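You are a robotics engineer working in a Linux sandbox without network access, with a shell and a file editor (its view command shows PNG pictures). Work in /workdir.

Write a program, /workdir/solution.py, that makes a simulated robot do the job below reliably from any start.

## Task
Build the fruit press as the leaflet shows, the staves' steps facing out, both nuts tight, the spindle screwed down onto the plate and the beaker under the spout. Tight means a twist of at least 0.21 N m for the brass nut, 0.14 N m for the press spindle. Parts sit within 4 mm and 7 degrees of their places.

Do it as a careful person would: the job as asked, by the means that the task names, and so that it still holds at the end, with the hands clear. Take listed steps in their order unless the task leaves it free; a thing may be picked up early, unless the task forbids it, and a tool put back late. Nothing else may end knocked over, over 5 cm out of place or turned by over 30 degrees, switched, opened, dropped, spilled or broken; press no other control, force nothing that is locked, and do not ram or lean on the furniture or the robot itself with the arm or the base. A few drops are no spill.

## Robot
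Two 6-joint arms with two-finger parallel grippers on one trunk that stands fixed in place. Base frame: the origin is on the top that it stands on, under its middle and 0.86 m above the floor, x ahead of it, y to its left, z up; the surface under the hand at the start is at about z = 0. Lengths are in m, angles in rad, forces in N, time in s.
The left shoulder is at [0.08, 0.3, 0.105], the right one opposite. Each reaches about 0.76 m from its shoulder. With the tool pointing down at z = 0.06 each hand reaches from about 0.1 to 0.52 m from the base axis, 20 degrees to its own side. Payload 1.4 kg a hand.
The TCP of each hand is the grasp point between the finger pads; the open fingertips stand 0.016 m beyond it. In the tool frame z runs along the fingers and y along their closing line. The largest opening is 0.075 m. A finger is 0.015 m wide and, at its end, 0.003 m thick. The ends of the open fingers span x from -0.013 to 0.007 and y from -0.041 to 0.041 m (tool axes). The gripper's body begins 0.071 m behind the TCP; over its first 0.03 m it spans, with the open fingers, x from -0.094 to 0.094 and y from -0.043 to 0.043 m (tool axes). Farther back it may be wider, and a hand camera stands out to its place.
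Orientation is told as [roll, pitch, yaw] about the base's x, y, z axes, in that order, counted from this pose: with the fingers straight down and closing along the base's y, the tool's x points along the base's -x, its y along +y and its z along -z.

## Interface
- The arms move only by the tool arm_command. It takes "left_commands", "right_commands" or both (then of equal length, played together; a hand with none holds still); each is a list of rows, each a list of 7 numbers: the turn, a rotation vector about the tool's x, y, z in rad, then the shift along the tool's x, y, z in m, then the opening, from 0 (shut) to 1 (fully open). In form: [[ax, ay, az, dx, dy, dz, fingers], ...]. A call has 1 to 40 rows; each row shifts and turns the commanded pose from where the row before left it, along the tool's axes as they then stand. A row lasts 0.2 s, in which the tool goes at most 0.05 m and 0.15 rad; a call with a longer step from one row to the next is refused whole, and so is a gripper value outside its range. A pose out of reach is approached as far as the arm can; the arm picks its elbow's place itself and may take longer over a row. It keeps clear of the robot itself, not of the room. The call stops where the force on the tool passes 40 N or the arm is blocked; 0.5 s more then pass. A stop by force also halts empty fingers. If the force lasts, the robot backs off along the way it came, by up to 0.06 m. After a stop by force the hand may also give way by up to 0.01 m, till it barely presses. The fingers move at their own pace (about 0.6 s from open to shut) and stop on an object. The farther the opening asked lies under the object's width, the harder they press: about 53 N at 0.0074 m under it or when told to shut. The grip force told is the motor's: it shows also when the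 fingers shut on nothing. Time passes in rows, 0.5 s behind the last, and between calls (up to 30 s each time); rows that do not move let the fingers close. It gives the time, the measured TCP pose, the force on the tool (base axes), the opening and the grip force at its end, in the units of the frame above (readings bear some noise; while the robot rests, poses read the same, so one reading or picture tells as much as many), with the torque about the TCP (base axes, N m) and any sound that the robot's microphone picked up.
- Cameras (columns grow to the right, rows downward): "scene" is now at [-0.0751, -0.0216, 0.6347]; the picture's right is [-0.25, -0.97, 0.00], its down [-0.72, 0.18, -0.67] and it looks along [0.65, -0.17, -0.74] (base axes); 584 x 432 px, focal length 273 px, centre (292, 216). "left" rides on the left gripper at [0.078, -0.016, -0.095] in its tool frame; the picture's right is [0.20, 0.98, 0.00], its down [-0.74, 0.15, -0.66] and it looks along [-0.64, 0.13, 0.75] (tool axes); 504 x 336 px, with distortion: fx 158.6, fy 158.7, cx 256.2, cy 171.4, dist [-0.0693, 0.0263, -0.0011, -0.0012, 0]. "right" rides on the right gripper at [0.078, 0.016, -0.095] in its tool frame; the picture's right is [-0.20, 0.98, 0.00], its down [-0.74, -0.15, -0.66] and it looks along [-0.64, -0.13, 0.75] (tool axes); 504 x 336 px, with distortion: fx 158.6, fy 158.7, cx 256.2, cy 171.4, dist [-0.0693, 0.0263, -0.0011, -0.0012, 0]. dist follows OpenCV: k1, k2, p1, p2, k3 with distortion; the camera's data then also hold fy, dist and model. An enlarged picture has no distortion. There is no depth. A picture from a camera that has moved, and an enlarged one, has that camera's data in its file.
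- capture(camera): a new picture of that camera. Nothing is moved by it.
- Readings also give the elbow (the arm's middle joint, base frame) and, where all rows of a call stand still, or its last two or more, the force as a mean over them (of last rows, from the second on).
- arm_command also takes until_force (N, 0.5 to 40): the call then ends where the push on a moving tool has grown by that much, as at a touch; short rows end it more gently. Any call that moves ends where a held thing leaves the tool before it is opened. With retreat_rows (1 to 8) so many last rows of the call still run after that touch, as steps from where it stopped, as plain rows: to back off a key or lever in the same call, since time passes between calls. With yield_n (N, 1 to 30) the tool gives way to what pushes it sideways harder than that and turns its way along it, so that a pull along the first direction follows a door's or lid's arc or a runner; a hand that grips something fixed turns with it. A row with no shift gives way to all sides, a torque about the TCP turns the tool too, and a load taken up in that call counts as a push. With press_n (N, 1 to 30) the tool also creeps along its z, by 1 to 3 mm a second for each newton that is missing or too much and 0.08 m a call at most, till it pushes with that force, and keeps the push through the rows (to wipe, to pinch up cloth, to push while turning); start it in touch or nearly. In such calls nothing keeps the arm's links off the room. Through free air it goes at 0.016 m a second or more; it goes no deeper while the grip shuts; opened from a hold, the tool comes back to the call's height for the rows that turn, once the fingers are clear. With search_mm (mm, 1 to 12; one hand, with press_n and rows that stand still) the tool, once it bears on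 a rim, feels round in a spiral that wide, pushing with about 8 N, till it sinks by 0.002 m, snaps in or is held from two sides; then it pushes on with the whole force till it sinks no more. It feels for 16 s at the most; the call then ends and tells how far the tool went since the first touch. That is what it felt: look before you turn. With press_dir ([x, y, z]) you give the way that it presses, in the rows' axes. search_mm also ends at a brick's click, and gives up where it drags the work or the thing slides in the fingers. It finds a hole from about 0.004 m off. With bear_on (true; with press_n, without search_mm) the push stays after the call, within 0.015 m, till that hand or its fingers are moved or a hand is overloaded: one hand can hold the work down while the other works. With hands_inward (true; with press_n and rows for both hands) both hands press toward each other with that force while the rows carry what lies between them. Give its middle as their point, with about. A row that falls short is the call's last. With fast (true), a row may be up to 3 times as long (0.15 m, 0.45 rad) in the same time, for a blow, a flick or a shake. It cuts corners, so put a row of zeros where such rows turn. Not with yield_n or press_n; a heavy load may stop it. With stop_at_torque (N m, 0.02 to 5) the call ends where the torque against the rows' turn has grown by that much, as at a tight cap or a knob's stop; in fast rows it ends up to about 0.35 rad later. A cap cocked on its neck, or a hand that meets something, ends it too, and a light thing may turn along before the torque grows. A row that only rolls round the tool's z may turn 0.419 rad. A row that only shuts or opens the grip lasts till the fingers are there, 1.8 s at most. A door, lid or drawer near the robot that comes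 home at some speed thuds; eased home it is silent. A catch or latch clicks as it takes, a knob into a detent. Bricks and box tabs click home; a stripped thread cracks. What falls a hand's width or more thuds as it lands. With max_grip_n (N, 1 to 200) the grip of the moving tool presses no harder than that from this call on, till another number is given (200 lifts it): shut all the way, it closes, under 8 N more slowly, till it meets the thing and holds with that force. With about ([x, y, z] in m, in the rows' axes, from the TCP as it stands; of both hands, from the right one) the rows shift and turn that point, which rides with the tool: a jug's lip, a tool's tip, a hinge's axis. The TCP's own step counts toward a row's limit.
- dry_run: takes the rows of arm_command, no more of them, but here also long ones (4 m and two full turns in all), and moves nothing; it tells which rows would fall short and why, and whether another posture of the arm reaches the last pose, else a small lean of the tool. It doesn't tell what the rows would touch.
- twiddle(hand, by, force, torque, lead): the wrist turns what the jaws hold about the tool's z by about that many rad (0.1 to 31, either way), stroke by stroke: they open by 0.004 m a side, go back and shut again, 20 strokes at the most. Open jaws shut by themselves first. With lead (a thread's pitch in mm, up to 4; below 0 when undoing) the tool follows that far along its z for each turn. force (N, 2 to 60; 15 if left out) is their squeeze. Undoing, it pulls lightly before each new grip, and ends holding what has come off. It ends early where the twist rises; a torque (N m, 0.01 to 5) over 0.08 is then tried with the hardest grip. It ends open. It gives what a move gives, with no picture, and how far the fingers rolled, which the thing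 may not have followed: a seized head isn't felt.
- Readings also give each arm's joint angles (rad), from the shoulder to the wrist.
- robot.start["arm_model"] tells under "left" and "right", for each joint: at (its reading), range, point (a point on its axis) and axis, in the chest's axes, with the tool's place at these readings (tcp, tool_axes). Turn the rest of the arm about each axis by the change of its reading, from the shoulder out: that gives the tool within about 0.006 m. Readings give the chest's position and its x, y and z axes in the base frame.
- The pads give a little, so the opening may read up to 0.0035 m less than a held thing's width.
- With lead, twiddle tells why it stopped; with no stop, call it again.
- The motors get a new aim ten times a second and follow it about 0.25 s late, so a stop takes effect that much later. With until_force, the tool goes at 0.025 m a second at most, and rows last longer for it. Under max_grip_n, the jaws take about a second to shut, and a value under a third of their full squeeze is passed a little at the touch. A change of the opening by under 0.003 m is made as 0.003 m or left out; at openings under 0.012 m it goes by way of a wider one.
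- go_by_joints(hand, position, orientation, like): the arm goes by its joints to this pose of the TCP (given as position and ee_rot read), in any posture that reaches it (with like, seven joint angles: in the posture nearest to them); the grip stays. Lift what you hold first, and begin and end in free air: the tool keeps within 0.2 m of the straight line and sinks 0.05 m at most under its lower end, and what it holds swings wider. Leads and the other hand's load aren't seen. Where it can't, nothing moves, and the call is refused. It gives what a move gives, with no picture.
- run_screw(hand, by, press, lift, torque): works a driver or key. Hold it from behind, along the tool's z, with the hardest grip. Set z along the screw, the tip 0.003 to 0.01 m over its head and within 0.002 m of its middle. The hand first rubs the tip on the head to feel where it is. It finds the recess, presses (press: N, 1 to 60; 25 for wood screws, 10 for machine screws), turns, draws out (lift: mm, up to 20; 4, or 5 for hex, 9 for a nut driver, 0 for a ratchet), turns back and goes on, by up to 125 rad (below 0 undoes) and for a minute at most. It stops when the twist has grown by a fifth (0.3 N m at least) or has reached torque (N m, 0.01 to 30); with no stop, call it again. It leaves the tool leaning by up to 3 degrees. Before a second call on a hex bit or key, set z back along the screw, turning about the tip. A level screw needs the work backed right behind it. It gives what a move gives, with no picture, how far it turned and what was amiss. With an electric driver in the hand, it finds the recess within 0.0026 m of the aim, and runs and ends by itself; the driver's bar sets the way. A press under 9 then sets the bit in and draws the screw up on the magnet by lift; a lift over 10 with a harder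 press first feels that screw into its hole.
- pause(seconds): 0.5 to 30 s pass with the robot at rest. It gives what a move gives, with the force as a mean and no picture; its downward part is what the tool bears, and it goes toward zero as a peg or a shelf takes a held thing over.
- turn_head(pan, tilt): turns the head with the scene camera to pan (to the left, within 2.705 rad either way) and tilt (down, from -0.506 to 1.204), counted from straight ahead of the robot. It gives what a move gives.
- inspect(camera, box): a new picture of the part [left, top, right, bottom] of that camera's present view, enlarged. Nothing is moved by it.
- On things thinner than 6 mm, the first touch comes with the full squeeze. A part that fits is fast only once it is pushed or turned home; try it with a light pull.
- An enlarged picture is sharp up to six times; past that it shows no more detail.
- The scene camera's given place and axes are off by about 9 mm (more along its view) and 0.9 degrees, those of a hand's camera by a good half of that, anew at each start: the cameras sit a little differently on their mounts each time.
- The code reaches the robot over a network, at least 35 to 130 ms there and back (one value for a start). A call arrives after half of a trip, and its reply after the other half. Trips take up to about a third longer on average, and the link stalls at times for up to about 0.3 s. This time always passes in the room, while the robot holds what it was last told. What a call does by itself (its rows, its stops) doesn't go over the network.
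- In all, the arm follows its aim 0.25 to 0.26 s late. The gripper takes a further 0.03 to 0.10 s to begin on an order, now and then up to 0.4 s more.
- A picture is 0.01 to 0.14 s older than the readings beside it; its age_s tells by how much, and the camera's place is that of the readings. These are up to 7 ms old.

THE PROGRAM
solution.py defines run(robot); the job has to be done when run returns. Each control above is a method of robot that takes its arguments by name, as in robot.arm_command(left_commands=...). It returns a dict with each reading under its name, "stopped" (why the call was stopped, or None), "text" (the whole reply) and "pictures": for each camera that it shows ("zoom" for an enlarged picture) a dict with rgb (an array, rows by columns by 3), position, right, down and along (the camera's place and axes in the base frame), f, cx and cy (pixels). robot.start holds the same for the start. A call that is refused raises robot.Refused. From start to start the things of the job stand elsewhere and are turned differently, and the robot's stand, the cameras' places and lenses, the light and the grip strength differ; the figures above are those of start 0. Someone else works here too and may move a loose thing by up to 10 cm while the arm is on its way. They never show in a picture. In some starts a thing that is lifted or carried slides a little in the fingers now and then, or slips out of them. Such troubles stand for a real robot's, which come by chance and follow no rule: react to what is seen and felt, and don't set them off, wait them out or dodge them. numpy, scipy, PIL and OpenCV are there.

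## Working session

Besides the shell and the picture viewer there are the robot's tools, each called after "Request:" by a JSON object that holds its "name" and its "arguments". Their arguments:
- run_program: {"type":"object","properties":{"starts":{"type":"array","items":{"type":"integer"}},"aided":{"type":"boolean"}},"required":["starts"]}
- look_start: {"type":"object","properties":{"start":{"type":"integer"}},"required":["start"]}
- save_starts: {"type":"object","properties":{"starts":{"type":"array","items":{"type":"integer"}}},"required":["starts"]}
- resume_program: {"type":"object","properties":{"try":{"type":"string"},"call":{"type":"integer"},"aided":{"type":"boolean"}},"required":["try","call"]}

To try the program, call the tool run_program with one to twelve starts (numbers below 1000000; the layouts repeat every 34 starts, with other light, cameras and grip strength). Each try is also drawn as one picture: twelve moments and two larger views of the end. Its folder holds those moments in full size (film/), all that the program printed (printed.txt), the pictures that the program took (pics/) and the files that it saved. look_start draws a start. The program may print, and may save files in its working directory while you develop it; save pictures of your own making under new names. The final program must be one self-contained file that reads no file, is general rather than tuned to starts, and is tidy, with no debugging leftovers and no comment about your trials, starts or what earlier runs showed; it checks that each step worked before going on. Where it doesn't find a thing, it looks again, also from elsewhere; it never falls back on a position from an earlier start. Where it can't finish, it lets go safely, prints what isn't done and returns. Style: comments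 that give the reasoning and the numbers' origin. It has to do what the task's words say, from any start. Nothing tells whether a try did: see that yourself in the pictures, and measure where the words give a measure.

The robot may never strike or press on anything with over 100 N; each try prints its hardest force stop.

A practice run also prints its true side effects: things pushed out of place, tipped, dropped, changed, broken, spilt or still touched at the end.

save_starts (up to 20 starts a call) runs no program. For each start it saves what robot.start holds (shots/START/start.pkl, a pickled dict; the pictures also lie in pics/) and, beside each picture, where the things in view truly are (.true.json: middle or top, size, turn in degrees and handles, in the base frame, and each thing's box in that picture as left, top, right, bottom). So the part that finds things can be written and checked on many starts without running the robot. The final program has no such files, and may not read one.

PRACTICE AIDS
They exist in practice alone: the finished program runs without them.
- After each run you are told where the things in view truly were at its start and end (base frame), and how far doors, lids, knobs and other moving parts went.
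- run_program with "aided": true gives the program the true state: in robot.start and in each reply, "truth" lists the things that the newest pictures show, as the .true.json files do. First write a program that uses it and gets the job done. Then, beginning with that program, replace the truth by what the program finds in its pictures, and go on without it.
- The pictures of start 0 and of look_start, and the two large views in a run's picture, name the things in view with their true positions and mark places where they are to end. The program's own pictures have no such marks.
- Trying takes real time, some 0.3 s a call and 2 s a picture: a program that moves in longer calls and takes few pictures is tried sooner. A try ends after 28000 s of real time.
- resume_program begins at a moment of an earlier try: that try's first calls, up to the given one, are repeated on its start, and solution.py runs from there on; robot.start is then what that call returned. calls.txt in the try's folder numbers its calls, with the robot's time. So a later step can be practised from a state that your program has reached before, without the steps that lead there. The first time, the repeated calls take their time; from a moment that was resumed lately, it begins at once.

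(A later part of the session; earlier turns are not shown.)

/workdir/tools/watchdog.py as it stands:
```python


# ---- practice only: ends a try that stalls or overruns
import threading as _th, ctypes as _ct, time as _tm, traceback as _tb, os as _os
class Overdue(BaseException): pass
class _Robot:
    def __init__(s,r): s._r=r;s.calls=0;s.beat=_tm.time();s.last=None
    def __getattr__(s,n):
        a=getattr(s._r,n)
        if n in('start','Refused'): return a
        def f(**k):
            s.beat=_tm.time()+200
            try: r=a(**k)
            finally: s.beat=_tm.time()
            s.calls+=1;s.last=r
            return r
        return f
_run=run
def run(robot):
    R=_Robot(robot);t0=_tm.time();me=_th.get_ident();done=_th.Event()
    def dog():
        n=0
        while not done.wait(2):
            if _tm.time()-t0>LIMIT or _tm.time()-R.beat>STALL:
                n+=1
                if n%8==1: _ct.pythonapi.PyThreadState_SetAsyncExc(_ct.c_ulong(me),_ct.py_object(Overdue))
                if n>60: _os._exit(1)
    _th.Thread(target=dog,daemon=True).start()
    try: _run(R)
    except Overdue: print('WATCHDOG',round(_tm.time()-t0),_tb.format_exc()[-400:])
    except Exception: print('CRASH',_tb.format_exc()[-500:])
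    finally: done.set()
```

```bash
cd /workdir && cat src/e_world.py
```

```text
# ---------------------------------------------------------------- what is known, and how surely

def spread(turn_degrees, shift_mm):
    """Standard deviations of a nudge; each of the two is one number or three."""
    return np.r_[np.broadcast_to(turn_degrees, 3) * DEG, np.broadcast_to(shift_mm, 3) * MM]


def carried(J, lever):
    """The Jacobian of a nudge, moved to a point that rides along at that lever."""
    return np.r_[J[:3], J[3:] + np.cross(J[:3].T, lever).T]


def both(R):
    return np.kron(np.eye(2), R)


class Belief:
    """A Kalman filter over the errors of the arms and cameras and over the poses of the things."""

    def __init__(self):
        self.frames = []
        self.P = np.zeros((0, 0))
        self.rng = np.random.default_rng(0)

    def add(self, frame, sigma):
        frame.where = slice(len(self.P), len(self.P) + len(sigma))
        self.frames.append(frame)
        self.P = np.pad(self.P, (0, len(sigma)))
        self.P[frame.where, frame.where] = np.diag(np.square(sigma))

    def move(self, step):
        for frame in self.frames:
            frame.move(step[frame.where])

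    def saved(self):
        return self.P.copy(), [(frame.value, frame.parent) for frame in self.frames]

    def restore(self, saved):
        self.P = saved[0].copy()
        for frame, state in zip(self.frames, saved[1]):
            frame.value, frame.parent = state

    def tell(self, A, miss, sigma):
        """Take in that A times the state is off by miss, give or take sigma."""
        gain = self.P @ A.T @ inv(A @ self.P @ A.T + np.diag(np.square(sigma)))
        self.move(gain @ miss)
        self.P -= gain @ A @ self.P

    def sights(self, views, things, apart=2.2):
        """Outline, Jacobian and thing for each thing that a view shows enough of."""
        solids = [solid for frame in self.frames for solid in frame.solids()]
        middles = np.array([apply(T, shape.middle()) for shape, T in solids])
        radii = np.array([shape.radius() for shape, _ in solids])
        sights = []
        for view in views:
            back = inv(view.camera.pose)
            for thing in things:
                middle, radius = apply(back @ thing.pose, thing.shape.middle()), thing.shape.radius()
                if middle[2] > 2 * radius and not view.holds(middle, -2 * radius * view.f / middle[2]):
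                    continue
                between = Balls(np.c_[apply(back, middles), radii + radius]).crossed(middle[None], np.zeros(3))[0]
                blockers = [(solids[i][0], back @ solids[i][1]) for i in np.flatnonzero(between)]
                outline = Outline(view, thing.shape, back @ thing.pose, blockers, apart)
                if outline.weight.sum() > 3:
                    sights.append((outline, thing.jacobian_from(view.camera), thing))
        return sights

    def doubt(self, outline, A):
        """How far, in m, the outline may be off across its edges."""
        J = outline.jacobian(outline.pose)
        return np.sqrt(((J @ (A @ self.P @ A.T)) * J).sum(1).mean()) / outline.zoom

    def hunt(self, sights):
        """Try thousands of likely states, ever closer round the best; gives the step to that one."""
        A = max(sights, key=lambda s: s[0].weight.sum() * self.doubt(s[0], s[1]))[1]
        root = np.linalg.cholesky(A @ self.P @ A.T + 1e-14 * np.eye(6))
        steps = self.P @ A.T @ inv(root).T
        weights = np.sqrt([outline.weight.sum() for outline, _, _ in sights])
        weights /= weights.sum()
        slack = 0.8 * weights @ [self.doubt(outline, A) for outline, A, _ in sights]
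        tries = self.rng.normal(size=(1500, 6)) * self.rng.uniform(0.3, 1.6, (1500, 1))
        for width in (0.4, 0.28, 0.18, 0.1, 0.06, 0.0):
            score = -0.003 * (tries ** 2).sum(1)
            for (outline, A, _), weight in zip(sights, weights):
                poses = nudged(outline.pose, tries @ (A @ steps).T)
                score += weight * outline.scores(poses, max(slack, 0.5 * MM), int(160 * weight) + 5)
            best = tries[np.argsort(-score)[:30]]
            tries = np.r_[best, np.repeat(best, 20, 0) + width * self.rng.normal(size=(600, 6))]
            slack *= 0.62
        return steps @ best[:5].mean(0) if best[:5].std(0).max() < 0.5 else steps @ best[0]

    def fit(self, views, things, faith=1.0):
        """Lay the things' outlines onto the views' edges. Gives, for each thing that shows, the
        share of its outline that has an edge under it and the length of that outline.
        With a faith under 1 the result is only a first guess, and most of the doubt stays."""
        sights = self.sights(views, things)
        if not sights:
            return {}
        doubt = np.average([self.doubt(o, A) for o, A, _ in sights], weights=[o.weight.sum() for o, _, _ in sights])
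        total = np.zeros(len(self.P))
        if doubt > 0.8 * MM:
            total = self.hunt(self.sights(views, things, 0))
            self.move(total)
        for _ in range(4):
            sights = self.sights(views, things) if total.any() else sights
            step, after, support = self.refine(sights, total, faith)
            self.move(step)
            total += step
            if all(abs(o.jacobian(o.pose) @ (A @ step)).mean() < o.blur() for o, A, _ in sights):
                break
        self.P = (after + after.T) / 2
        return {thing: (found / length, length) for thing, (found, length) in support.items()}

    def refine(self, sights, so_far, faith):
        """Robust least squares, ever stricter about which edges count."""
        used = np.flatnonzero(sum(abs(A).sum(0) for _, A, _ in sights))
        cross, step = self.P[:, used], np.zeros(len(self.P))
        for outline, _, _ in sights:
            outline.measure(int(8 * outline.blur() + 1))
        for scale in (3.5, 3.0, 2.4, 1.8, 1.4, 1.1, 1.0):
            H, pull, support = np.zeros((len(used),) * 2), np.zeros(len(used)), {}
            for outline, A, thing in sights:
                T = nudged(outline.pose, A @ step)
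                miss, trust = outline.misses(T, scale * outline.blur())
                w = trust * outline.weight
                support[thing] = support.get(thing, 0) + np.array([w.sum(), outline.weight.sum()])
                # Neighbouring points share their errors, so a whole outline counts as a few dozen.
                w = w / (1 + w.sum() / 30) / (0.5 * scale * outline.blur() * thing.roughness) ** 2
                J = outline.jacobian(T)
                H += A[:, used].T @ (J.T @ (J * w[:, None])) @ A[:, used]
                pull += A[:, used].T @ (J.T @ (w * miss))
            pull += H @ (so_far + step)[used]
            step = cross @ np.linalg.solve(np.eye(len(H)) + H @ cross[used], pull) - so_far
        return step, self.P - cross @ np.linalg.solve(np.eye(len(H)) / faith + H @ cross[used], H @ cross.T), support


class Frame:
    """An uncertain pose in the axes of a parent, which is another frame or, if None, the base."""

    def __init__(self, belief, parent, local, sigma):
        self.belief, self.parent, self.value = belief, parent, local
        belief.add(self, sigma)

    @property
    def pose(self):
        return self.parent.pose @ self.value if self.parent else self.value

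    def move(self, step):
        self.value = nudged(self.value, step)

    def solids(self):
        return []

    def jacobian(self):
        if not self.parent:
            J, axes = np.zeros((6, len(self.belief.P))), np.eye(3)
        else:
            axes = self.parent.pose[:3, :3]
            J = carried(self.parent.jacobian(), axes @ self.value[:3, 3])
        J[:, self.where] = both(axes)
        return J

    def jacobian_from(self, other):
        """How this frame is nudged, as seen from the other, when the state changes."""
        if not other:
            return self.jacobian()
        T = other.pose
        return both(T[:3, :3].T) @ (self.jacobian() - carried(other.jacobian(), self.pose[:3, 3] - T[:3, 3]))

    def loosen(self, sigma, axes=np.eye(3)):
        """It may have moved by so much about and along axes that are given in the base frame."""
        R = both(self.parent.pose[:3, :3].T @ axes if self.parent else axes)
        self.belief.P[self.where, self.where] += R @ np.diag(np.square(sigma)) @ R.T

    def put(self, parent, local, sigma, axes=np.eye(3)):
        self.parent, self.value = parent, local
        self.belief.P[self.where] = self.belief.P[:, self.where] = 0
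        self.loosen(sigma, axes)

    def hand_to(self, parent):
        """From now on it rides with that parent."""
        F = np.eye(len(self.belief.P))
        F[self.where] = self.jacobian_from(parent)
        self.belief.P = F @ self.belief.P @ F.T
        self.parent, self.value = parent, inv(parent.pose) @ self.pose if parent else self.pose


class Thing(Frame):
    def __init__(self, belief, name, shape, roughness=1.0):
        super().__init__(belief, None, np.eye(4), np.zeros(6))
        self.name, self.shape, self.roughness = name, shape, roughness
        self.found = False

    def put(self, parent, local, sigma, axes=np.eye(3)):
        super().put(parent, local, sigma, axes)
        self.found = True

    def solids(self):
        return [(self.shape, self.pose)] if self.found else []

    def corners(self):
        return apply(self.pose, self.shape.corners())


# A joint truly stands at its reading plus an offset, a sag for each N m of weight on it, its
# backlash (taken up by the weight, or else by the last move) and some play that changes as it moves.
# The arm's foot may be tilted. The sizes come from fitting this model to pictures of the stand.
OFFSET = np.array([1.2, 1.0, 1.4, 1.8, 1.8, 1.8]) * DEG
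SAG, SAG_SPREAD = np.array([0, 0.04, 0.03, 0.33, 0.65, 0]) * DEG, np.array([0, 0.02, 0.03, 0.12, 0.25, 0]) * DEG
LOADED_SLACK, TRAILING_SLACK = np.array([[0, 0.15, 0.15, 0.15, 0.07, 0], [0.15, 0.02, 0.02, 0.02, 0.04, 0.04]]) * DEG
PLAY = np.array([0.08, 0.06, 0.06, 0.09, 0.12, 0.15]) * DEG
FOOT, FOOT_SPREAD = spread((0, -1, 0), 0), spread((0.4, 0.6, 0), 3)
MASSES = {"sieve": 0.25, "beam": 0.25, "hoop": 0.1, "spindle": 0.1}


class Arm(Frame):
    """The frame of a tool as it truly lies. Postures are true joint angles unless called readings."""

    def __init__(self, belief, hand, start):
        self.foot = Frame(belief, None, nudged(shift(*shoulder(hand)), FOOT), FOOT_SPREAD)
        super().__init__(belief, None, np.r_[np.zeros(6), SAG, np.zeros(6)], np.r_[OFFSET, SAG_SPREAD, PLAY])
        self.hand, self.readings, self.slack = hand, read_joints(start, hand), np.zeros(6)
        self.mount = inv(forward(hand, self.readings)) @ camera_pose(start["pictures"][hand])
        self.camera = Frame(belief, self, self.mount, spread(0.6, 4.5))
        self.fingers = {side: Thing(belief, "finger", finger_shape(side)) for side in (1, -1)}
        self.palm, self.held = palm_shape(), None
        self.read(start)
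        self.aim, self.opening = read_pose(start, hand), self.width

    def read(self, reply):
        self.moved_to(read_joints(reply, self.hand))
        self.width = reply[self.hand + "_width"]
        for side, finger in self.fingers.items():
            finger.put(self, shift(y=side * self.width / 2), spread(0.01, (0.05, 0.3, 0.05)), self.pose[:3, :3])

    def moved_to(self, readings):
        kept = np.exp(-norm(readings - self.readings) / 0.25)
        play, P = slice(self.where.stop - 6, self.where.stop), self.belief.P
        P[play] *= kept
        P[:, play] *= kept
        P[play, play] += np.diag(PLAY ** 2) * (1 - kept ** 2)
        self.value = np.r_[self.value[:12], self.value[12:] * kept]
        self.slack = self.slack_after(readings - self.readings)
        self.readings, self.torques = readings, self.weight_on_joints(readings)

    def slack_after(self, turns):
        return np.clip(self.slack - turns, -TRAILING_SLACK, TRAILING_SLACK)

    def weight_on_joints(self, readings):
        return gravity_torques(self.hand, readings, MASSES.get(self.held.name, 0) if self.held else 0)

    def strain(self, times):
        """A touch or a load bends the joints unseen, by so many times their play."""
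        play = slice(self.where.stop - 6, self.where.stop)
        self.belief.P[play, play] += np.diag((times * PLAY) ** 2)

    def error(self, torques):
        return (self.value[:6] + self.value[6:12] * torques + self.value[12:]
                + self.slack + LOADED_SLACK * np.tanh(torques / 0.03))

    def readings_at(self, postures):
        return postures - self.error(self.weight_on_joints(postures - self.error(self.torques)))

    def posture_for(self, tools):
        return inverse(self.hand, shift(*shoulder(self.hand)) @ inv(self.foot.pose) @ tools)

    def frames_at(self, postures):
        return links(self.hand, postures, self.foot.pose)

    @property
    def posture(self):
        return self.readings + self.error(self.torques)

    @property
    def frames(self):
        return remembered_links(self.hand, tuple(self.posture), tuple(self.foot.pose.flat))

    @property
    def pose(self):
        return self.frames[6]

    def move(self, step):
        self.value = self.value + step

    def jacobian(self):
        J = carried(self.foot.jacobian(), (self.pose - self.foot.pose)[:3, 3])
        by_joint = arm_jacobian(self.hand, self.frames)
        J[:, self.where] = np.c_[by_joint, by_joint * self.torques, by_joint]
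        return J

    def solids(self):
        motor = moved_balls(self.pose, BODY_BALLS[BODY_BALLS[:, 3] > 0.03])
        return [(self.palm, self.pose), (ball_shape(np.r_[arm_balls(self.frames), motor]), np.eye(4))]


@functools.lru_cache(16)
def remembered_links(hand, q, foot):
    return links(hand, q, np.reshape(foot, (4, 4)))


def ball_shape(balls):
    shape = Shape()
    shape.solids.append(Balls(balls))
    return shape
```

```bash
cd /workdir && cat src/f_bench.py src/g_motion.py
```

```text
# ---------------------------------------------------------------- finding the things

# The ways in which a part can rest: which of its directions points down, and after how many
# degrees about the upright it looks the same again (0: always). The spindle leans on knob and tip.
UPRIGHT = (0, 0, -1)
RESTS = {"stave": [(UPRIGHT, 360), ((1, 0, 0), 360), ((-1, 0, 0), 360), ((0, 1, 0), 360), ((0, -1, 0), 360)],
         "hoop": [(UPRIGHT, 180)],
         "sieve": [(UPRIGHT, 0), ((1, 0, 0), 360)],
         "plate": [(UPRIGHT, 0), ((0.67, 0, 0.74), 360)],
         "beam": [(UPRIGHT, 180), ((1, 0, 0), 360)],
         "nut": [(UPRIGHT, 0), ((1, 0, 0), 180)],
         "spindle": [((0.84, 0.485, -0.243), 360), ((0, 0, 1), 60)],
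         "beaker": [(UPRIGHT, 0), ((1, 0, 0), 360)]}
# An outline that lies on its thing has an edge under 0.5 to 0.9 of its length, a misplaced one under 0.3.
SEEN = 0.4
LEANS = np.array([(0, 0)] + [polar(np.tan(a * DEG), d) for a in (4, 8, 12, 16, 21, 27) for d in range(0, 360, 20)])


def level(turn_degrees, shift_mm):
    """The spread of a thing that stands flat on something known."""
    return spread((0, 0, turn_degrees), (shift_mm, shift_mm, 0))


def resting(down):
    """The turn that makes this direction of a part point down."""
    down = unit(np.array(down, float))
    return pose(turn(unit(np.cross(down, -UP) + [1e-9, 0, 0]) * np.arccos(-down[2])))


class Bench:
    """The things on the bench and the cameras that see them."""

    def __init__(self, robot):
        self.robot, self.belief = robot, Belief()
        belief = self.belief
        self.arms = {hand: Arm(belief, hand, robot.start) for hand in SIDE}
        self.head = Frame(belief, None, camera_pose(robot.start["pictures"]["scene"]), np.zeros(6))
        self.cameras = {"scene": self.head, **{hand: arm.camera for hand, arm in self.arms.items()}}
        self.stand = Thing(belief, "stand", stand_shape())
        self.mats = [Thing(belief, "mat", mat_shape(side), 2.5) for side in SIDE]
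        stave, nut = stave_shape(), nut_shape()
        self.staves = [Thing(belief, "stave", stave) for _ in range(10)]
        self.nuts = [Thing(belief, "nut", nut, 1.3) for _ in range(2)]
        self.hoop, self.sieve = Thing(belief, "hoop", hoop_shape()), Thing(belief, "sieve", sieve_shape())
        self.plate, self.beam = Thing(belief, "plate", plate_shape()), Thing(belief, "beam", beam_shape())
        self.spindle = Thing(belief, "spindle", spindle_shape(), 1.5)
        self.beaker = Thing(belief, "beaker", beaker_shape())
        self.parts = [*self.staves, self.hoop, self.sieve, self.plate, self.beam, self.beaker, self.spindle, *self.nuts]
        self.fixed = [self.stand, *self.mats]

    def heights(self, without):
        """A map of the highest solid over each square of 2 mm, from x = 0 and y = -0.8 m on."""
        top = np.zeros((800, 400), np.float32)
        layers = [(apply(thing.pose, solid.corners), solid) for thing in self.fixed + self.parts
                  if thing.found and thing is not without and not isinstance(thing.parent, Arm)
                  for solid in thing.shape.solids]
        for corners, solid in sorted(layers, key=lambda layer: layer[0][:, 2].max()):
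            outline = cv2.convexHull(np.rint((corners[:, :2] + [0, 0.8]) / (2 * MM)).astype(np.int32))
            cv2.drawContours(top, [outline], 0, float(corners[:, 2].max()), 2 if solid.bore > 0.02 else -1)
        return lambda p: top[np.rint(p[..., 1] / (2 * MM) + 400).astype(int).clip(0, 799),
                             np.rint(p[..., 0] / (2 * MM)).astype(int).clip(0, 399)]

    @staticmethod
    def settled(thing, poses, height_at):
        """The poses let down onto what is under them, leaning so that their middle lies lowest."""
        middle = thing.shape.middle()
        low = thing.shape.edges[thing.shape.edges[:, 6] == 0, :3] - middle
        low = low[np.argsort(low @ poses[0, 2, :3], kind="stable")[:len(low) // 4]]
        low = low[::1 + len(low) // 30] @ np.swapaxes(poses[:, :3, :3], 1, 2)
        centres = poses[:, :3, :] @ np.r_[middle, 1]
        ground = height_at(low + centres[:, None])
        needed = ((ground - low[..., 2])[..., None] - low[..., :2] @ LEANS.T).max(1)
        lean = LEANS[(needed + 0.002 * norm(LEANS, axis=1)).argmin(1)] * (np.ptp(ground, axis=1) > MM)[:, None]
        centres[:, 2] = needed.min(1)
        return pose(turn(np.c_[lean[:, 1], -lean[:, 0], 0 * lean[:, 0]]) @ poses[:, :3, :3], centres) @ shift(*-middle)

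    def candidates(self, thing, views, rests, low, high, step, height_at, yaws=None):
        """The poses between low and high at which the views show most of the thing's outline."""
        middle, radius = thing.shape.middle(), thing.shape.radius()
        grid = np.mgrid[low[0]:high[0]:step, low[1]:high[1]:step, 0:1].reshape(3, -1).T
        grid[:, 2] = height_at(grid)
        scored = []
        for down, period in rests:
            lying = resting(down) @ shift(*-middle)
            places = grid - UP * min(apply(lying, solid.corners)[:, 2].min() for solid in thing.shape.solids)
            count = int(period * DEG * radius / (2 * step)) + 1
            for view in views:
                back = inv(view.camera.pose)
                here = places[view.holds(apply(back, places))]
                for yaw in (np.arange(count) * period * DEG / count if yaws is None else yaws) if len(here) else ():
                    turned = rot_z(yaw) @ lying
                    central = back @ shift(*here.mean(0)) @ turned
                    outline = Outline(view, thing.shape, central, [(thing.shape, central)], 0, whole=True)
                    poses = pose(central[:3, :3], apply(back, here + turned[:3, 3]))
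                    poses = poses[np.argsort(-outline.scores(poses, 0.7 * step, 17))[:len(poses) // 12 + 5]]
                    score = outline.scores(poses, 0.7 * step)
                    scored += [(score[i], view.camera.pose @ poses[i]) for i in np.argsort(-score)[:40]]
        best = []
        for _, T in sorted(scored, key=lambda pair: -pair[0])[:600]:
            if len(best) < 8 and all(abs(apply(T, thing.shape.corners()) - apply(B, thing.shape.corners())).max()
                                     > 0.6 * radius for B in best):
                best.append(T)
        return best

    def best_fit(self, thing, views, guesses, faith=1.0):
        """Keep the guess, a pose with its spread, that fits best; gives how well."""
        before, best = self.belief.saved(), (0.0, self.belief.saved())
        for T, sigma in guesses:
            thing.put(None, T, sigma)
            support, length = self.belief.fit(views, [thing], faith).get(thing, (0, 0))
            if support * length / (length + 5) > best[0] and self.has_room(thing):
                best = support * length / (length + 5), self.belief.saved()
            self.belief.restore(before)
        thing.found = best[0] > SEEN
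        self.belief.restore(best[1] if thing.found else before)
        return best[0]

    def has_room(self, thing):
        """False where it would lie inside another thing, or is that thing itself."""
        points = apply(thing.pose, thing.shape.edges[:, :3] * 0.9 + 0.1 * thing.shape.middle())
        others = [(other.shape, other.pose) for other in self.fixed + self.parts if other.found and other is not thing]
        return np.mean(clearance(np.c_[points, 0 * points[:, 0]][:, None], others, MM) < -0.4 * MM) < 0.45

    def search(self, thing, views, low, high, rests):
        """Find a loose part anywhere between the corners low and high."""
        thing.found = False
        height_at, rng = self.heights(thing), self.belief.rng
        step, middle = np.clip(thing.shape.radius() / 10, 3 * MM, 5 * MM), thing.shape.middle()
        guesses = []
        for T in self.candidates(thing, views, rests, low, high, step, height_at):
            T = T @ shift(*middle)
            view = max(views, key=lambda v: -norm(v.pixels((inv(v.camera.pose) @ T)[:3, 3]) - v.size / 2))
            back = inv(view.camera.pose)
            for sigma, slack in ((spread((0, 0, 6), 5), 2 * MM), (spread((0, 0, 2), 1.5), MM)):
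                level = nudged(T, rng.normal(size=(250, 6)) * sigma)
                poses = back @ self.settled(thing, level @ shift(*-middle), height_at)
                score = Outline(view, thing.shape, poses[0], [(thing.shape, poses[0])], 0, whole=True).scores(poses, slack)
                T = level[score.argmax()]
            rest = view.camera.pose @ poses[score.argmax()]
            flat = abs(rest[2, :3] - T[2, :3]).max() < 0.01
            guesses.append((score.max(), rest, spread((2, 2, 4), (3, 3, 1)) if flat else spread(5, 3)))
        guesses.sort(key=lambda guess: -guess[0])
        return self.best_fit(thing, views, [guess[1:] for guess in guesses[:3] if guess[0] > 0.7 * guesses[0][0]])

    def find_stand(self, view):
        guesses = self.candidates(self.stand, [view], [(UPRIGHT, 0)], (0.2, -0.35), (0.6, 0.35), 7 * MM,
                                  lambda p: 0, np.arange(-30, 31, 5) * DEG)
        return self.best_fit(self.stand, [view], [(T, level(4, 30)) for T in guesses[:3]], 0.005) > SEEN

    def find_mats(self, views):
        """The mats lie side by side with the stand between them; the staves stand between rails."""
        stand, (left, right), fit = self.stand, self.mats, self.belief.fit
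        fit(views, [stand], 0.02)
        left.put(stand, shift(0.05, 0.272), spread((0, 0, 2), (25, 6, 0)), stand.pose[:3, :3])
        left.hand_to(None)
        for i, stave in enumerate(self.staves):
            stave.put(left, shift((i // 5 - 0.5) * 0.067, (2 - i % 5) * 0.052, MAT_TOP * MM), level(1, 0.6))
        for faith in (0.001, 0.02):
            fit(views, [left, *self.staves], faith)
        right.put(left, shift(0, -0.544), level(0.3, 6))
        self.beam.put(right, shift(0.0335, 0, 0.022), level(0.5, 1))
        self.hoop.put(left, shift(-0.1465, 0.04, 0.02), level(2, 1.5))
        for faith in (0.001, 0.02):
            fit(views, [right, self.beam], faith)
        fit(views, [self.hoop], 0.02)
        return fit(views, [thing for thing in self.fixed + self.parts if thing.found])


# ---------------------------------------------------------------- moving

FULL_WIDTH = 0.075
# Leaning back, clear of the other arm and of the head's view, with the hand's camera facing the stand.
PARK = np.array([-0.1, -0.9, 2.0, 1.15, 1.2, 0.0])


def between(A, B, stride=0.048):
    """Poses on the straight way from A to B, as many as the limits on a row ask for."""
    d = gap(A, B)
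    count = int(max(norm(d[:3]) / 0.148, norm(d[3:]) / stride)) + 1
    return list(nudged(A, d * np.arange(1, count + 1)[:, None] / count))


def freedom(q):
    """Distance from the joints' ends and from where two of the wrist's axes fall in line."""
    return np.minimum(joint_room(q), np.nan_to_num(1.38 - abs(q[..., 4] - np.pi / 2)))


class Motion(Bench):
    def __init__(self, robot):
        super().__init__(robot)
        self.surroundings, self.trunk = surroundings_shape(), trunk_shape()
        self.reply = robot.start

    def take_in(self, reply):
        self.reply = reply
        for arm in self.arms.values():
            arm.read(reply)

    def send(self, arm, aims, **options):
        """Command these poses in turn; a number among them sets the opening. Gives why it stopped early."""
        rows = []
        for aim in aims:
            if np.ndim(aim) == 0:
                arm.opening, aim = float(np.clip(aim, 0, FULL_WIDTH)), arm.aim
            for T in between(arm.aim, aim):
                step, arm.aim = inv(arm.aim) @ T, T
                rows.append([*turn_of(step[:3, :3]).tolist(), *step[:3, 3].tolist(), min(arm.opening / FULL_WIDTH, 1)])
        for i in range(0, len(rows), 40):
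            self.take_in(self.robot.arm_command(**{arm.hand + "_commands": rows[i:i + 40]}, **options))
            stop = self.reply["stopped"] or ("out of reach" if "out of reach" in self.reply["text"] else None)
            if stop:
                arm.aim = read_pose(self.reply, arm.hand)
                return stop
        if "press_n" in options:
            arm.aim = pose(arm.aim[:3, :3], self.reply[arm.hand + "_position"])
        return None

    def open(self, arm, width):
        """The fingers take 0.6 s for their whole way, and may start 0.4 s late."""
        self.send(arm, [width] * (1 + int(abs(width - arm.width) / 0.025)))

    def follow(self, arm, corners):
        """Go straight in joint space from corner to corner, easing in and out of each."""
        aims = []
        for a, b in zip(corners, corners[1:]):
            T = forward(arm.hand, np.linspace(a, b, 21))
            rows = [max(norm(d[:3]) / 0.135, norm(d[3:]) / 0.04, abs(b - a).max() / 20 / 0.18)
                    for d in map(gap, T, T[1:])]
            rows = np.r_[0, np.cumsum(rows)]
            pace = np.cumsum([0.4] + [1] * int(rows[-1] + 0.3) + [0.5, 0.15])
            share = np.interp(pace / pace[-1] * rows[-1], rows, np.linspace(0, 1, 21))
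            aims += list(forward(arm.hand, arm.readings_at(a + share[:, None] * (b - a))))
        return self.send(arm, aims)

    def obstacles(self, arm, without=()):
        other = next(a for a in self.arms.values() if a is not arm)
        balls = np.r_[arm_balls(other.frames), moved_balls(other.pose, np.array([[0, 0, -0.07, 0.1]]))]
        return ([(thing.shape, thing.pose) for thing in self.fixed + self.parts
                 if thing.found and thing is not arm.held and thing not in without]
                + [(self.surroundings, self.mats[0].pose), (self.trunk, np.eye(4)), (ball_shape(balls), np.eye(4))])

    def room(self, arm, postures, width, obstacles, reach, laden=False):
        """For each posture the gap between the obstacles and the arm, with its load if laden."""
        frames, balls = arm.frames_at(postures), hand_balls(arm.hand, width)
        if laden and arm.held:
            edges = arm.held.shape.edges[abs(arm.held.shape.edges[:, 6]) < 0.008][::3]
            balls = np.r_[balls, np.c_[apply(arm.held.value, edges[:, :3]), abs(edges[:, 6])]]
        return clearance(np.concatenate([moved_balls(frames[6], balls), arm_balls(frames)[:, 1:]], 1), obstacles, reach)

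    def route(self, arm, goal, margin):
        """Corners of a way in joint space that keeps the margin, except close to its two ends."""
        obstacles, rng = self.obstacles(arm), self.belief.rng
        ends = np.array([arm.posture, goal])
        at_ends = self.room(arm, ends, arm.width, obstacles, margin, True) - 1.5 * MM

        def length(a, b):
            return norm((b - a) * [0.45, 0.4, 0.35, 0.25, 0.2, 0.1], axis=-1)

        def free(a, b):
            way = np.linspace(a, b, int(length(a, b) / 0.012) + 3)
            needed = np.minimum((at_ends + 0.15 * length(ends, way[:, None])).min(1), margin)
            return all((self.room(arm, way[k::3], arm.width, obstacles, margin, True) >= needed[k::3]).all()
                       for k in (1, 2, 0))

        if free(*ends):
            return list(ends)
        trees = [[[ends[0]]], [[ends[1]]]]
        for k in range(500):
            branch = trees[k % 2][rng.integers(len(trees[k % 2]))]
            corner = branch[-1] + rng.uniform(0, 0.7) ** 2 * (ends[1 - k % 2] - branch[-1])
            corner += rng.uniform(0, 0.35) * np.array([0, -0.6, -0.4, 0.1, 0, 0]) + rng.normal(size=6) * min(0.01 * k, 0.3)
            if freedom(corner) > 0.05 and free(branch[-1], corner):
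                trees[k % 2].append(branch + [corner])
                rest = min(trees[1 - k % 2], key=lambda other: length(other[-1], corner))
                if free(corner, rest[-1]):
                    way = (branch + [corner] + rest[::-1])[::-1 if k % 2 else 1]
                    for i in range(len(way) - 2, 0, -1):
                        if free(way[i - 1], way[i + 1]):
                            del way[i]
                    return way
        raise Trouble("the %s arm finds no clear way" % arm.hand)

    def travel(self, arm, posture, margin=0.018):
        stop = self.follow(arm, self.route(arm, posture, margin)) if abs(posture - arm.posture).max() > 0.02 else None
        if stop:
            raise Trouble("the %s arm was stopped on its way: %s" % (arm.hand, stop))

    def park(self, arm):
        if abs(arm.posture - PARK).max() > 0.1:
            self.travel(arm, PARK, 0.025)

    @staticmethod
    def miss(arm, tool, point=np.eye(4)):
        """The nudge, at a point given as a pose in the tool's axes, that takes the tool to that pose."""
        return gap(arm.pose @ point, tool @ point)

    def aimed(self, arm, tool, point=np.eye(4), gain=1.0):
        """The command that takes the tool there. It keeps the lead by which the present command
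        overcomes the joints' friction."""
        posture = arm.posture_for(nudged(arm.pose @ point, gain * self.miss(arm, tool, point)) @ inv(point))
        if np.isnan(posture).any():
            raise Trouble("the %s arm is too short" % arm.hand)
        step = gap(forward(arm.hand, arm.readings) @ point, forward(arm.hand, arm.readings_at(posture)) @ point)
        return nudged(arm.aim @ point, step) @ inv(point)

    def slide(self, arm, tool, point=np.eye(4), stride=0.015, gain=1.0, **options):
        """Go straight to a nearby pose of the tool."""
        return self.send(arm, between(arm.aim, self.aimed(arm, tool, point, gain), stride), **options)
```

```bash
cd /workdir && cat src/h_eyes.py exp/m1.py tools/dev.py tools/build.py
```

```text
# ---------------------------------------------------------------- looking

def cloud(centre, radius):
    """Points spread through a cube."""
    return centre + radius * np.array(list(itertools.product((-1, 0, 1), repeat=3)))


class Eyes(Motion):
    def picture(self, name, box):
        picture = self.robot.inspect(camera=name, box=[int(v) for v in box])["pictures"]["zoom"]
        if name in self.arms:
            arm = self.arms[name]
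            arm.moved_to(inverse(name, camera_pose(picture) @ inv(arm.mount)))
        return View(picture, self.cameras[name])

    def box_around(self, name, points, things):
        """The part of a camera's picture that holds the points; None where it sees few of them."""
        lens, camera = self.robot.start["pictures"][name], self.cameras[name].pose
        size = np.array(lens["rgb"].shape[1::-1])
        local = apply(inv(camera), points)
        flat = local[:, :2] / np.maximum(local[:, 2:], 0.001)
        k1, k2 = lens.get("dist", (0, 0))[:2]
        r2 = (flat ** 2).sum(1, keepdims=True)
        uv = flat * (1 + k1 * r2 + k2 * r2 ** 2) * lens["f"] + [lens["cx"], lens["cy"]]
        seen = (r2[:, 0] < 3.5) & ((uv > 0) & (uv < size)).all(1)
        for shape, T in [solid for frame in self.belief.frames if frame not in things for solid in frame.solids()]:
            seen &= ~shape.hides(apply(inv(T), points), apply(inv(T), camera[:3, 3]))
        if seen.mean() < 0.3:
            return None
        low, high = uv[r2[:, 0] < 5].min(0).clip(0, size), uv[r2[:, 0] < 5].max(0).clip(0, size)
        half = size / 2 * np.clip(((high - low + 6) / size).max(), 1 / 6, 1)
        middle = np.clip((low + high) / 2, half, size - half)
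        return np.rint(np.r_[middle - half, middle + half])

    def views_of(self, points, things, names=None):
        boxes = {name: self.box_around(name, points, things) for name in names or self.cameras}
        return [self.picture(name, box) for name, box in boxes.items() if box is not None]

    def confirm(self, views, wanted, others=()):
        """Fit the things to the views. Gives those of the wanted that are not where they should be;
        if there are any, nothing is learnt."""
        before = self.belief.saved()
        support = self.belief.fit(views, [*wanted, *others])
        missing = [thing for thing in wanted if support.get(thing, (0, 0))[0] < SEEN]
        if missing:
            self.belief.restore(before)
        return missing

    def lookouts(self, arm, point, near, far, margin):
        """Clear postures in which the hand's camera sees the point beyond its fingertips."""
        rng, count = self.belief.rng, 2500
        heading, roll = rng.uniform(-np.pi, np.pi, (2, count))
        eyes = (shift(*point) @ rot_z(heading) @ rot_y(rng.uniform(0.1, 1.0, count)) @ FINGERS_DOWN @ rot_z(roll)
                @ pose(place=-UP * rng.uniform(near, far, (count, 1))) @ rot_y(rng.uniform(0.2, 0.35, count)))
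        postures = arm.posture_for(eyes @ shift(*-arm.mount[:3, 3]))
        postures = postures[(freedom(postures) > 0.12) & (postures[:, 1] > PARK[1]) & (abs(postures[:, 0]) < 1.4)][:80]
        return postures[self.room(arm, postures, arm.width, self.obstacles(arm), margin, True) >= margin]

    def survey(self):
        """Raise both arms out of the head's view and find the stand, the mats and what is racked on them."""
        for arm in self.arms.values():
            self.follow(arm, [arm.posture, np.array([arm.posture[0], -0.2, 1.7, 1.2, np.pi / 2, 0]), PARK])
        self.take_in(self.robot.turn_head(pan=0.0, tilt=0.95))
        picture = self.robot.capture(camera="scene")["pictures"]["scene"]
        told = camera_pose(picture)
        self.head.put(None, told, spread(1.2, (8, 8, 14)), told[:3, :3])
        if not self.find_stand(View(picture, self.head)):
            raise Trouble("the stand is not to be seen")
        views = self.sweep(apply(self.stand.pose, cloud((-0.06, 0, 0.04), np.array([0.21, 0.43, 0.04]))))
        self.find_mats(views)
        return views

    def sweep(self, points):
        """Overlapping pictures of the head's camera, enlarged four times, that cover the points."""
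        box, tile = self.box_around("scene", points, self.belief.frames), np.array([146, 108])
        low, high = box[:2], np.maximum(box[2:] - tile, 0)
        counts = np.ceil((high - low).clip(0) / (tile - 28)).astype(int) + 1
        corners = itertools.product(*(np.linspace(b, min(a, b), n) for a, b, n in zip(low, high, counts)))
        return [self.picture("scene", np.r_[corner, corner + tile]) for corner in map(np.array, corners)]

    def calibrate(self, arm):
        """Learn the errors of the arm and its camera by looking at the stand from unlike postures."""
        ring = apply(self.stand.pose, cloud((0, 0, RING_TOP * MM), np.array([0.08, 0.08, 0.03])))
        nearby = [part for part in self.parts if part.found and part.roughness == 1
                  and (inv(self.stand.pose) @ part.pose)[1, 3] * SIDE[arm.hand] > 0]
        visited, good = [PARK], 0
        for _ in range(12):
            margin = 0.035 if good > 1 else 0.07
            postures = self.lookouts(arm, ring.mean(0), 0.2, 0.36, margin)
            novelty = cdist(postures * [2, 2, 2, 1.5, 1.5, 0.8], np.array(visited) * [2, 2, 2, 1.5, 1.5, 0.8])
            visited.append(postures[(novelty.min(1) - 0.35 * novelty[:, -1]).argmax()])
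            self.travel(arm, visited[-1], margin)
            if not self.confirm(self.views_of(cloud(ring.mean(0), 0.09) if good < 2 else ring, self.belief.frames,
                                              [arm.hand]), [self.stand]):
                good += 1
                corners = np.concatenate([part.corners() for part in nearby])
                self.confirm(self.views_of(corners, nearby, [arm.hand]), [], nearby)
                if good == 7:
                    return
        raise Trouble("the %s hand's camera does not make out the stand" % arm.hand)


def grasp(point, heading, tilt, depth=10):
    return shift(*np.array(point) * MM) @ rot_z(heading * DEG) @ rot_y(-tilt * DEG) @ FINGERS_DOWN @ shift(z=-depth * MM)
def ease(j, arm, tools, width, obstacles, lifts):
    score = np.ones(len(tools))
    for lift in lifts:
        q = inverse(arm.hand, shift(z=lift) @ tools)
        score = np.minimum(score, (freedom(arm.readings_at(q)) - 0.05) / 0.2)
        ok = score > 0
        if ok.any(): score[ok] = np.minimum(score[ok], j.room(arm, q[ok], width, obstacles, 0.004) / 0.004)
    return score
def run(robot):
    j = begin(Eyes, robot)
    V = j.survey()
    for t in [j.sieve, j.plate, j.beaker]:
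        c = j.mats[t is not j.beaker].corners(); note(t.name, j.search(t, V, c.min(0) - .1, c.max(0) + .05, RESTS[t.name][:1]))
    del V
    arm = j.arms['left']
    j.calibrate(arm); note(arm.value / DEG, gap(arm.mount, arm.camera.value) * U, (j.stand.pose @ shift(-.0425))[:3, 3] * 1e3)
    print((j.stand.pose @ shift(-.0425))[:3, 3] * 1e3)
    mark('calibrated')
    tl = np.arange(10, 51, 5); G = np.array([grasp((3.05, 0, 71.5), h, t) for h in (90, -90) for t in tl]); pref = -abs(np.r_[tl, tl] - 28) / 100
    slots = list(range(10)); left = list(j.staves); done = []
    for n in range(3):
        ob = j.obstacles(arm)
        A = np.array([ease(j, arm, s.pose @ G, .022, j.obstacles(arm, [s]), (0, .03)) for s in left])
        B = np.array([ease(j, arm, j.stand.pose @ slot_pose(k) @ G, .016, ob, (0, .035)) for k in slots])
        S = np.minimum(A[:, None], B[None]) + pref
        a, b, g = np.unravel_index(S.argmax(), S.shape); s, k = left.pop(a), slots.pop(b); note('PLAN', j.staves.index(s), k, g, S.max(), S.max((0, 2)))
        arm.opening = .022
        j.travel(arm, inverse('left', shift(z=.03) @ s.pose @ G[g]))
        s.loosen(level(1, 1))
        j.confirm(j.views_of(s.corners(), [s], ['scene', 'left']), [s], left)
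        for h in (.012, .004, 0):
            j.slide(arm, shift(z=h) @ s.pose @ G[g], gain=np.array([.5, .5, .5, .9, .9, 1])); note('miss', j.miss(arm, s.pose @ G[g]) * U)
        j.confirm(j.views_of(s.corners(), [s], ['left']), [s], left); note('miss', j.miss(arm, s.pose @ G[g]) * U)
        j.send(arm, [0.0])
        s.hand_to(arm); arm.held = s; s.loosen(spread(1.5, 1.5))
        j.slide(arm, shift(z=.03) @ arm.pose)
        j.confirm(j.views_of(s.corners(), [s], ['scene', 'left']), [s], left); note('grip', gap(G[g], inv(s.value)) * U)
        goal = lambda h: shift(z=h + (RING_TOP - SLOT_FLOOR) * MM) @ j.stand.pose @ slot_pose(k) @ inv(s.value)
        j.travel(arm, inverse('left', goal(.02)))
        def look():
            s.loosen(spread(.2, .2))
            P = np.r_[s.corners(), cloud(s.pose[:3, 3] - [0, 0, .01], .02)]
            j.confirm(j.views_of(P, [s, j.stand], ['scene', 'left']), [s, j.stand], done); note('miss', j.miss(arm, goal(0), s.value) * U)
        look()
        for h in (.014, .009, .006):
            j.slide(arm, goal(h), s.value, gain=np.array([.6, .6, .6, .9, .9, 1])); note('miss', j.miss(arm, goal(0), s.value) * U)
        look()
        for h in (.004, .0025, .001):
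            j.slide(arm, goal(h), s.value, gain=np.array([.3, .3, .3, .8, .8, 1])); note('miss', j.miss(arm, goal(0), s.value) * U)
        look(); j.views_of(cloud(s.pose[:3, 3], .015), [s, j.stand], ['scene', 'left']); mark('above')
        down = (-arm.aim[2, :3]).tolist()
        if n == 1:
            j.send(arm, [arm.aim] * 5, press_n=10, press_dir=down, search_mm=3)
        else:
            j.send(arm, between(arm.aim, shift(z=-.006) @ arm.aim, .002), until_force=8); note('miss', j.miss(arm, goal(0), s.value) * U)
            arm.strain(3); s.loosen(spread(1, 1)); look()
            if n == 0: j.send(arm, between(arm.aim, shift(z=-.016) @ arm.aim, .003), until_force=8)
            else: j.send(arm, [arm.aim] * 10, press_n=8, press_dir=down)
        note('miss', j.miss(arm, goal(0), s.value) * U)
        arm.strain(3); s.loosen(spread(1, 1)); look()
        if j.miss(arm, goal(0), s.value)[5] < .006:
            j.send(arm, [arm.aim] * 5, press_n=10, press_dir=down, search_mm=3); note('miss', j.miss(arm, goal(0), s.value) * U)
            arm.strain(3); s.loosen(spread(1, 1)); look()
        note('grip', gap(G[g], inv(s.value)) * U)
        j.send(arm, [.016]); s.hand_to(j.stand); arm.held = None; s.loosen(spread(1.5, 1.5)); j.stand.loosen(level(.3, .5)); arm.strain(3)
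        j.slide(arm, shift(z=.03) @ arm.pose)
        j.confirm(j.views_of(np.r_[s.corners(), cloud(s.pose[:3, 3], .03)], [s, j.stand], ['scene', 'left']), [s, j.stand], done)
        d = gap(slot_pose(k), s.value) * U; note('SEAT', d); print(k, d); done.append(s)
        mark('placed')


# ---- practice only: logging, overlays, saved states
import pickle as _pk, time as _time, os as _o
np.set_printoptions(precision=1, suppress=True, linewidth=220)
cv2.setNumThreads(1)
U = np.array([1 / DEG] * 3 + [1000] * 3)
_T0 = _time.time()
_J = []
def note(*a):
    j = _J[0]
    with open('log.txt', 'a') as f: print('%d %.0f/%.0f/%.0f' % (j.robot.calls, j.reply['time'], _time.time() - _T0, _time.process_time()), *a, file=f)
def overlay(B, v, things):
    im = cv2.convertScaleAbs(v.rgb[..., ::-1], alpha=1.1)
    for o, _, t in B.belief.sights([v], things, 0):
        for u in np.rint(o.uv).astype(int): im[u[1], u[0]] = (0, 0, 255) if t.name != 'stand' else (255, 0, 255)
    return im
def state_of(j):
    F = j.belief.frames
    def enc(v):
        if isinstance(v, Frame): return ('F', F.index(v))
        if isinstance(v, list): return ('L', [enc(x) for x in v])
        if isinstance(v, dict): return ('D', [(enc(k), enc(x)) for k, x in v.items()])
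        return ('V', v)
    keep = 'slack value parent found readings torques width aim opening held seat'.split()
    return dict(P=j.belief.P.copy(), calls=j.robot.calls, frames=[{k: enc(getattr(f, k)) for k in keep if hasattr(f, k)} for f in F],
                job={k: enc(getattr(j, k)) for k in getattr(j, 'KEPT', ())})
def set_state(j, s):
    F = j.belief.frames
    def dec(v): return F[v[1]] if v[0] == 'F' else [dec(x) for x in v[1]] if v[0] == 'L' else {dec(k): dec(x) for k, x in v[1]} if v[0] == 'D' else v[1]
    j.belief.P = s['P'].copy()
    for f, d in zip(F, s['frames']):
        for k, v in d.items(): setattr(f, k, dec(v))
    for k, v in s['job'].items(): setattr(j, k, dec(v))
def mark(name):
    j = _J[0]; j.take_in(j.robot.pause(seconds=0.5)); note('MARK', name)
    _pk.dump(state_of(j), open('state_%d.pkl' % j.robot.calls, 'wb'))
def begin(cls, robot):
    """A fresh job, or the saved one when resuming."""
    if RESUME and robot.start['time'] > 1:
        now = robot.start; d = _o.path.dirname(RESUME)
        robot.start = _pk.load(open(d + '/start.pkl', 'rb')); j = cls(robot); s = _pk.load(open(RESUME, 'rb'))
        set_state(j, s); robot.calls = s['calls']; j.take_in(now)
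    else: j = cls(robot)
    _pk.dump(robot.start, open('start.pkl', 'wb')); _J[:] = [j]
    return j
def wrap(cls, name):
    def deco(f):
        old = getattr(cls, name); setattr(cls, name, lambda self, *a, **k: f(old, self, *a, **k))
    return deco
@wrap(Eyes, 'picture')
def _(old, self, name, box):
    v = old(self, name, box); v.call, v.name = self.robot.calls, name
    return v
@wrap(Belief, 'fit')
def _(old, self, views, things, *a, **k):
    self.last = old(self, views, things, *a, **k)
    return self.last
@wrap(Eyes, 'confirm')
def _(old, self, views, wanted, others=(), **k):
    if not _J: return old(self, views, wanted, others, **k)
    cam = views[-1].camera if views else self.head
    T = [inv(cam.pose) @ t.pose for t in wanted]
    if views and KEEP_LOOKS:
        s = state_of(self); s['P'] = s['P'].astype('f8'); F = self.belief.frames
        s.update(views=[(v.call, v.name) for v in views], wanted=[F.index(t) for t in wanted], others=[F.index(t) for t in others])
        _pk.dump(s, open('look_%04d.pkl' % views[-1].call, 'wb'))
    r = old(self, views, wanted, others, **k)
    note('look', ''.join(v.name[0] for v in views), 'MISSING' if r else '', ' '.join('%s %.2f/%d' % (t.name, *s) for t, s in self.belief.last.items() if t in wanted),
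         '|', ' '.join('%.2f' % s[0] for t, s in self.belief.last.items() if t not in wanted), *[gap(cam.pose @ A, t.pose) * U for A, t in zip(T, wanted)])
    if views and OVERLAYS:
        ims = [overlay(self, v, [*wanted, *others]) for v in views]; h = max(i.shape[0] for i in ims)
        cv2.imwrite('o_%04d.jpg' % views[-1].call, np.hstack([np.pad(i, ((0, h - i.shape[0]), (0, 0), (0, 0))) for i in ims]), [1, 93])
    return r
@wrap(Motion, 'send')
def _(old, self, arm, aims, **o):
    r = old(self, arm, aims, **o); R = self.reply; h = arm.hand
    extra = [l for l in R['text'].split('\n') if not l.startswith(('time', 'left_', 'right_', 'chest', 'head')) and 'joints allow' not in l]
    if _J: note(' ', h[0], len(aims), {k: (np.round(v, 2).tolist()) for k, v in o.items() if k != 'press_dir'} or '', 'at', arm.pose[:3, 3] * 1e3, 'lead', gap(forward(h, arm.readings), arm.aim) * U, 'F', R[h + '_force'], 'M', R[h + '_wrist_torque'], 'w %.1f' % (arm.width * 1e3), R[h + '_gripper_force'], r or '', ' '.join(extra)[:400] if not r else '')
    return r
"""build.py main.py [LIMIT] [resume state file]: dev build with logging + watchdog; 'final' as main gives the clean file."""
import sys,glob
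src=''.join(open(f).read() for f in sorted(glob.glob('/workdir/src/[a-z]_*.py')))
if sys.argv[1]=='final': out=src.rstrip()+'\n'
else:
    head="import os\nfor _k in ('OMP_NUM_THREADS','OPENBLAS_NUM_THREADS'): os.environ[_k]='1'\n"
    conf="\nLIMIT,STALL,RESUME,OVERLAYS,KEEP_LOOKS=%s,240,%r,True,True\n"%(sys.argv[2],sys.argv[3] if sys.argv[3:] else None)
    out=head+src+conf+open('/workdir/tools/dev.py').read()+open(sys.argv[1]).read()+open('/workdir/tools/watchdog.py').read()
compile(out,'s','exec');open('/workdir/solution.py','w').write(out)
```

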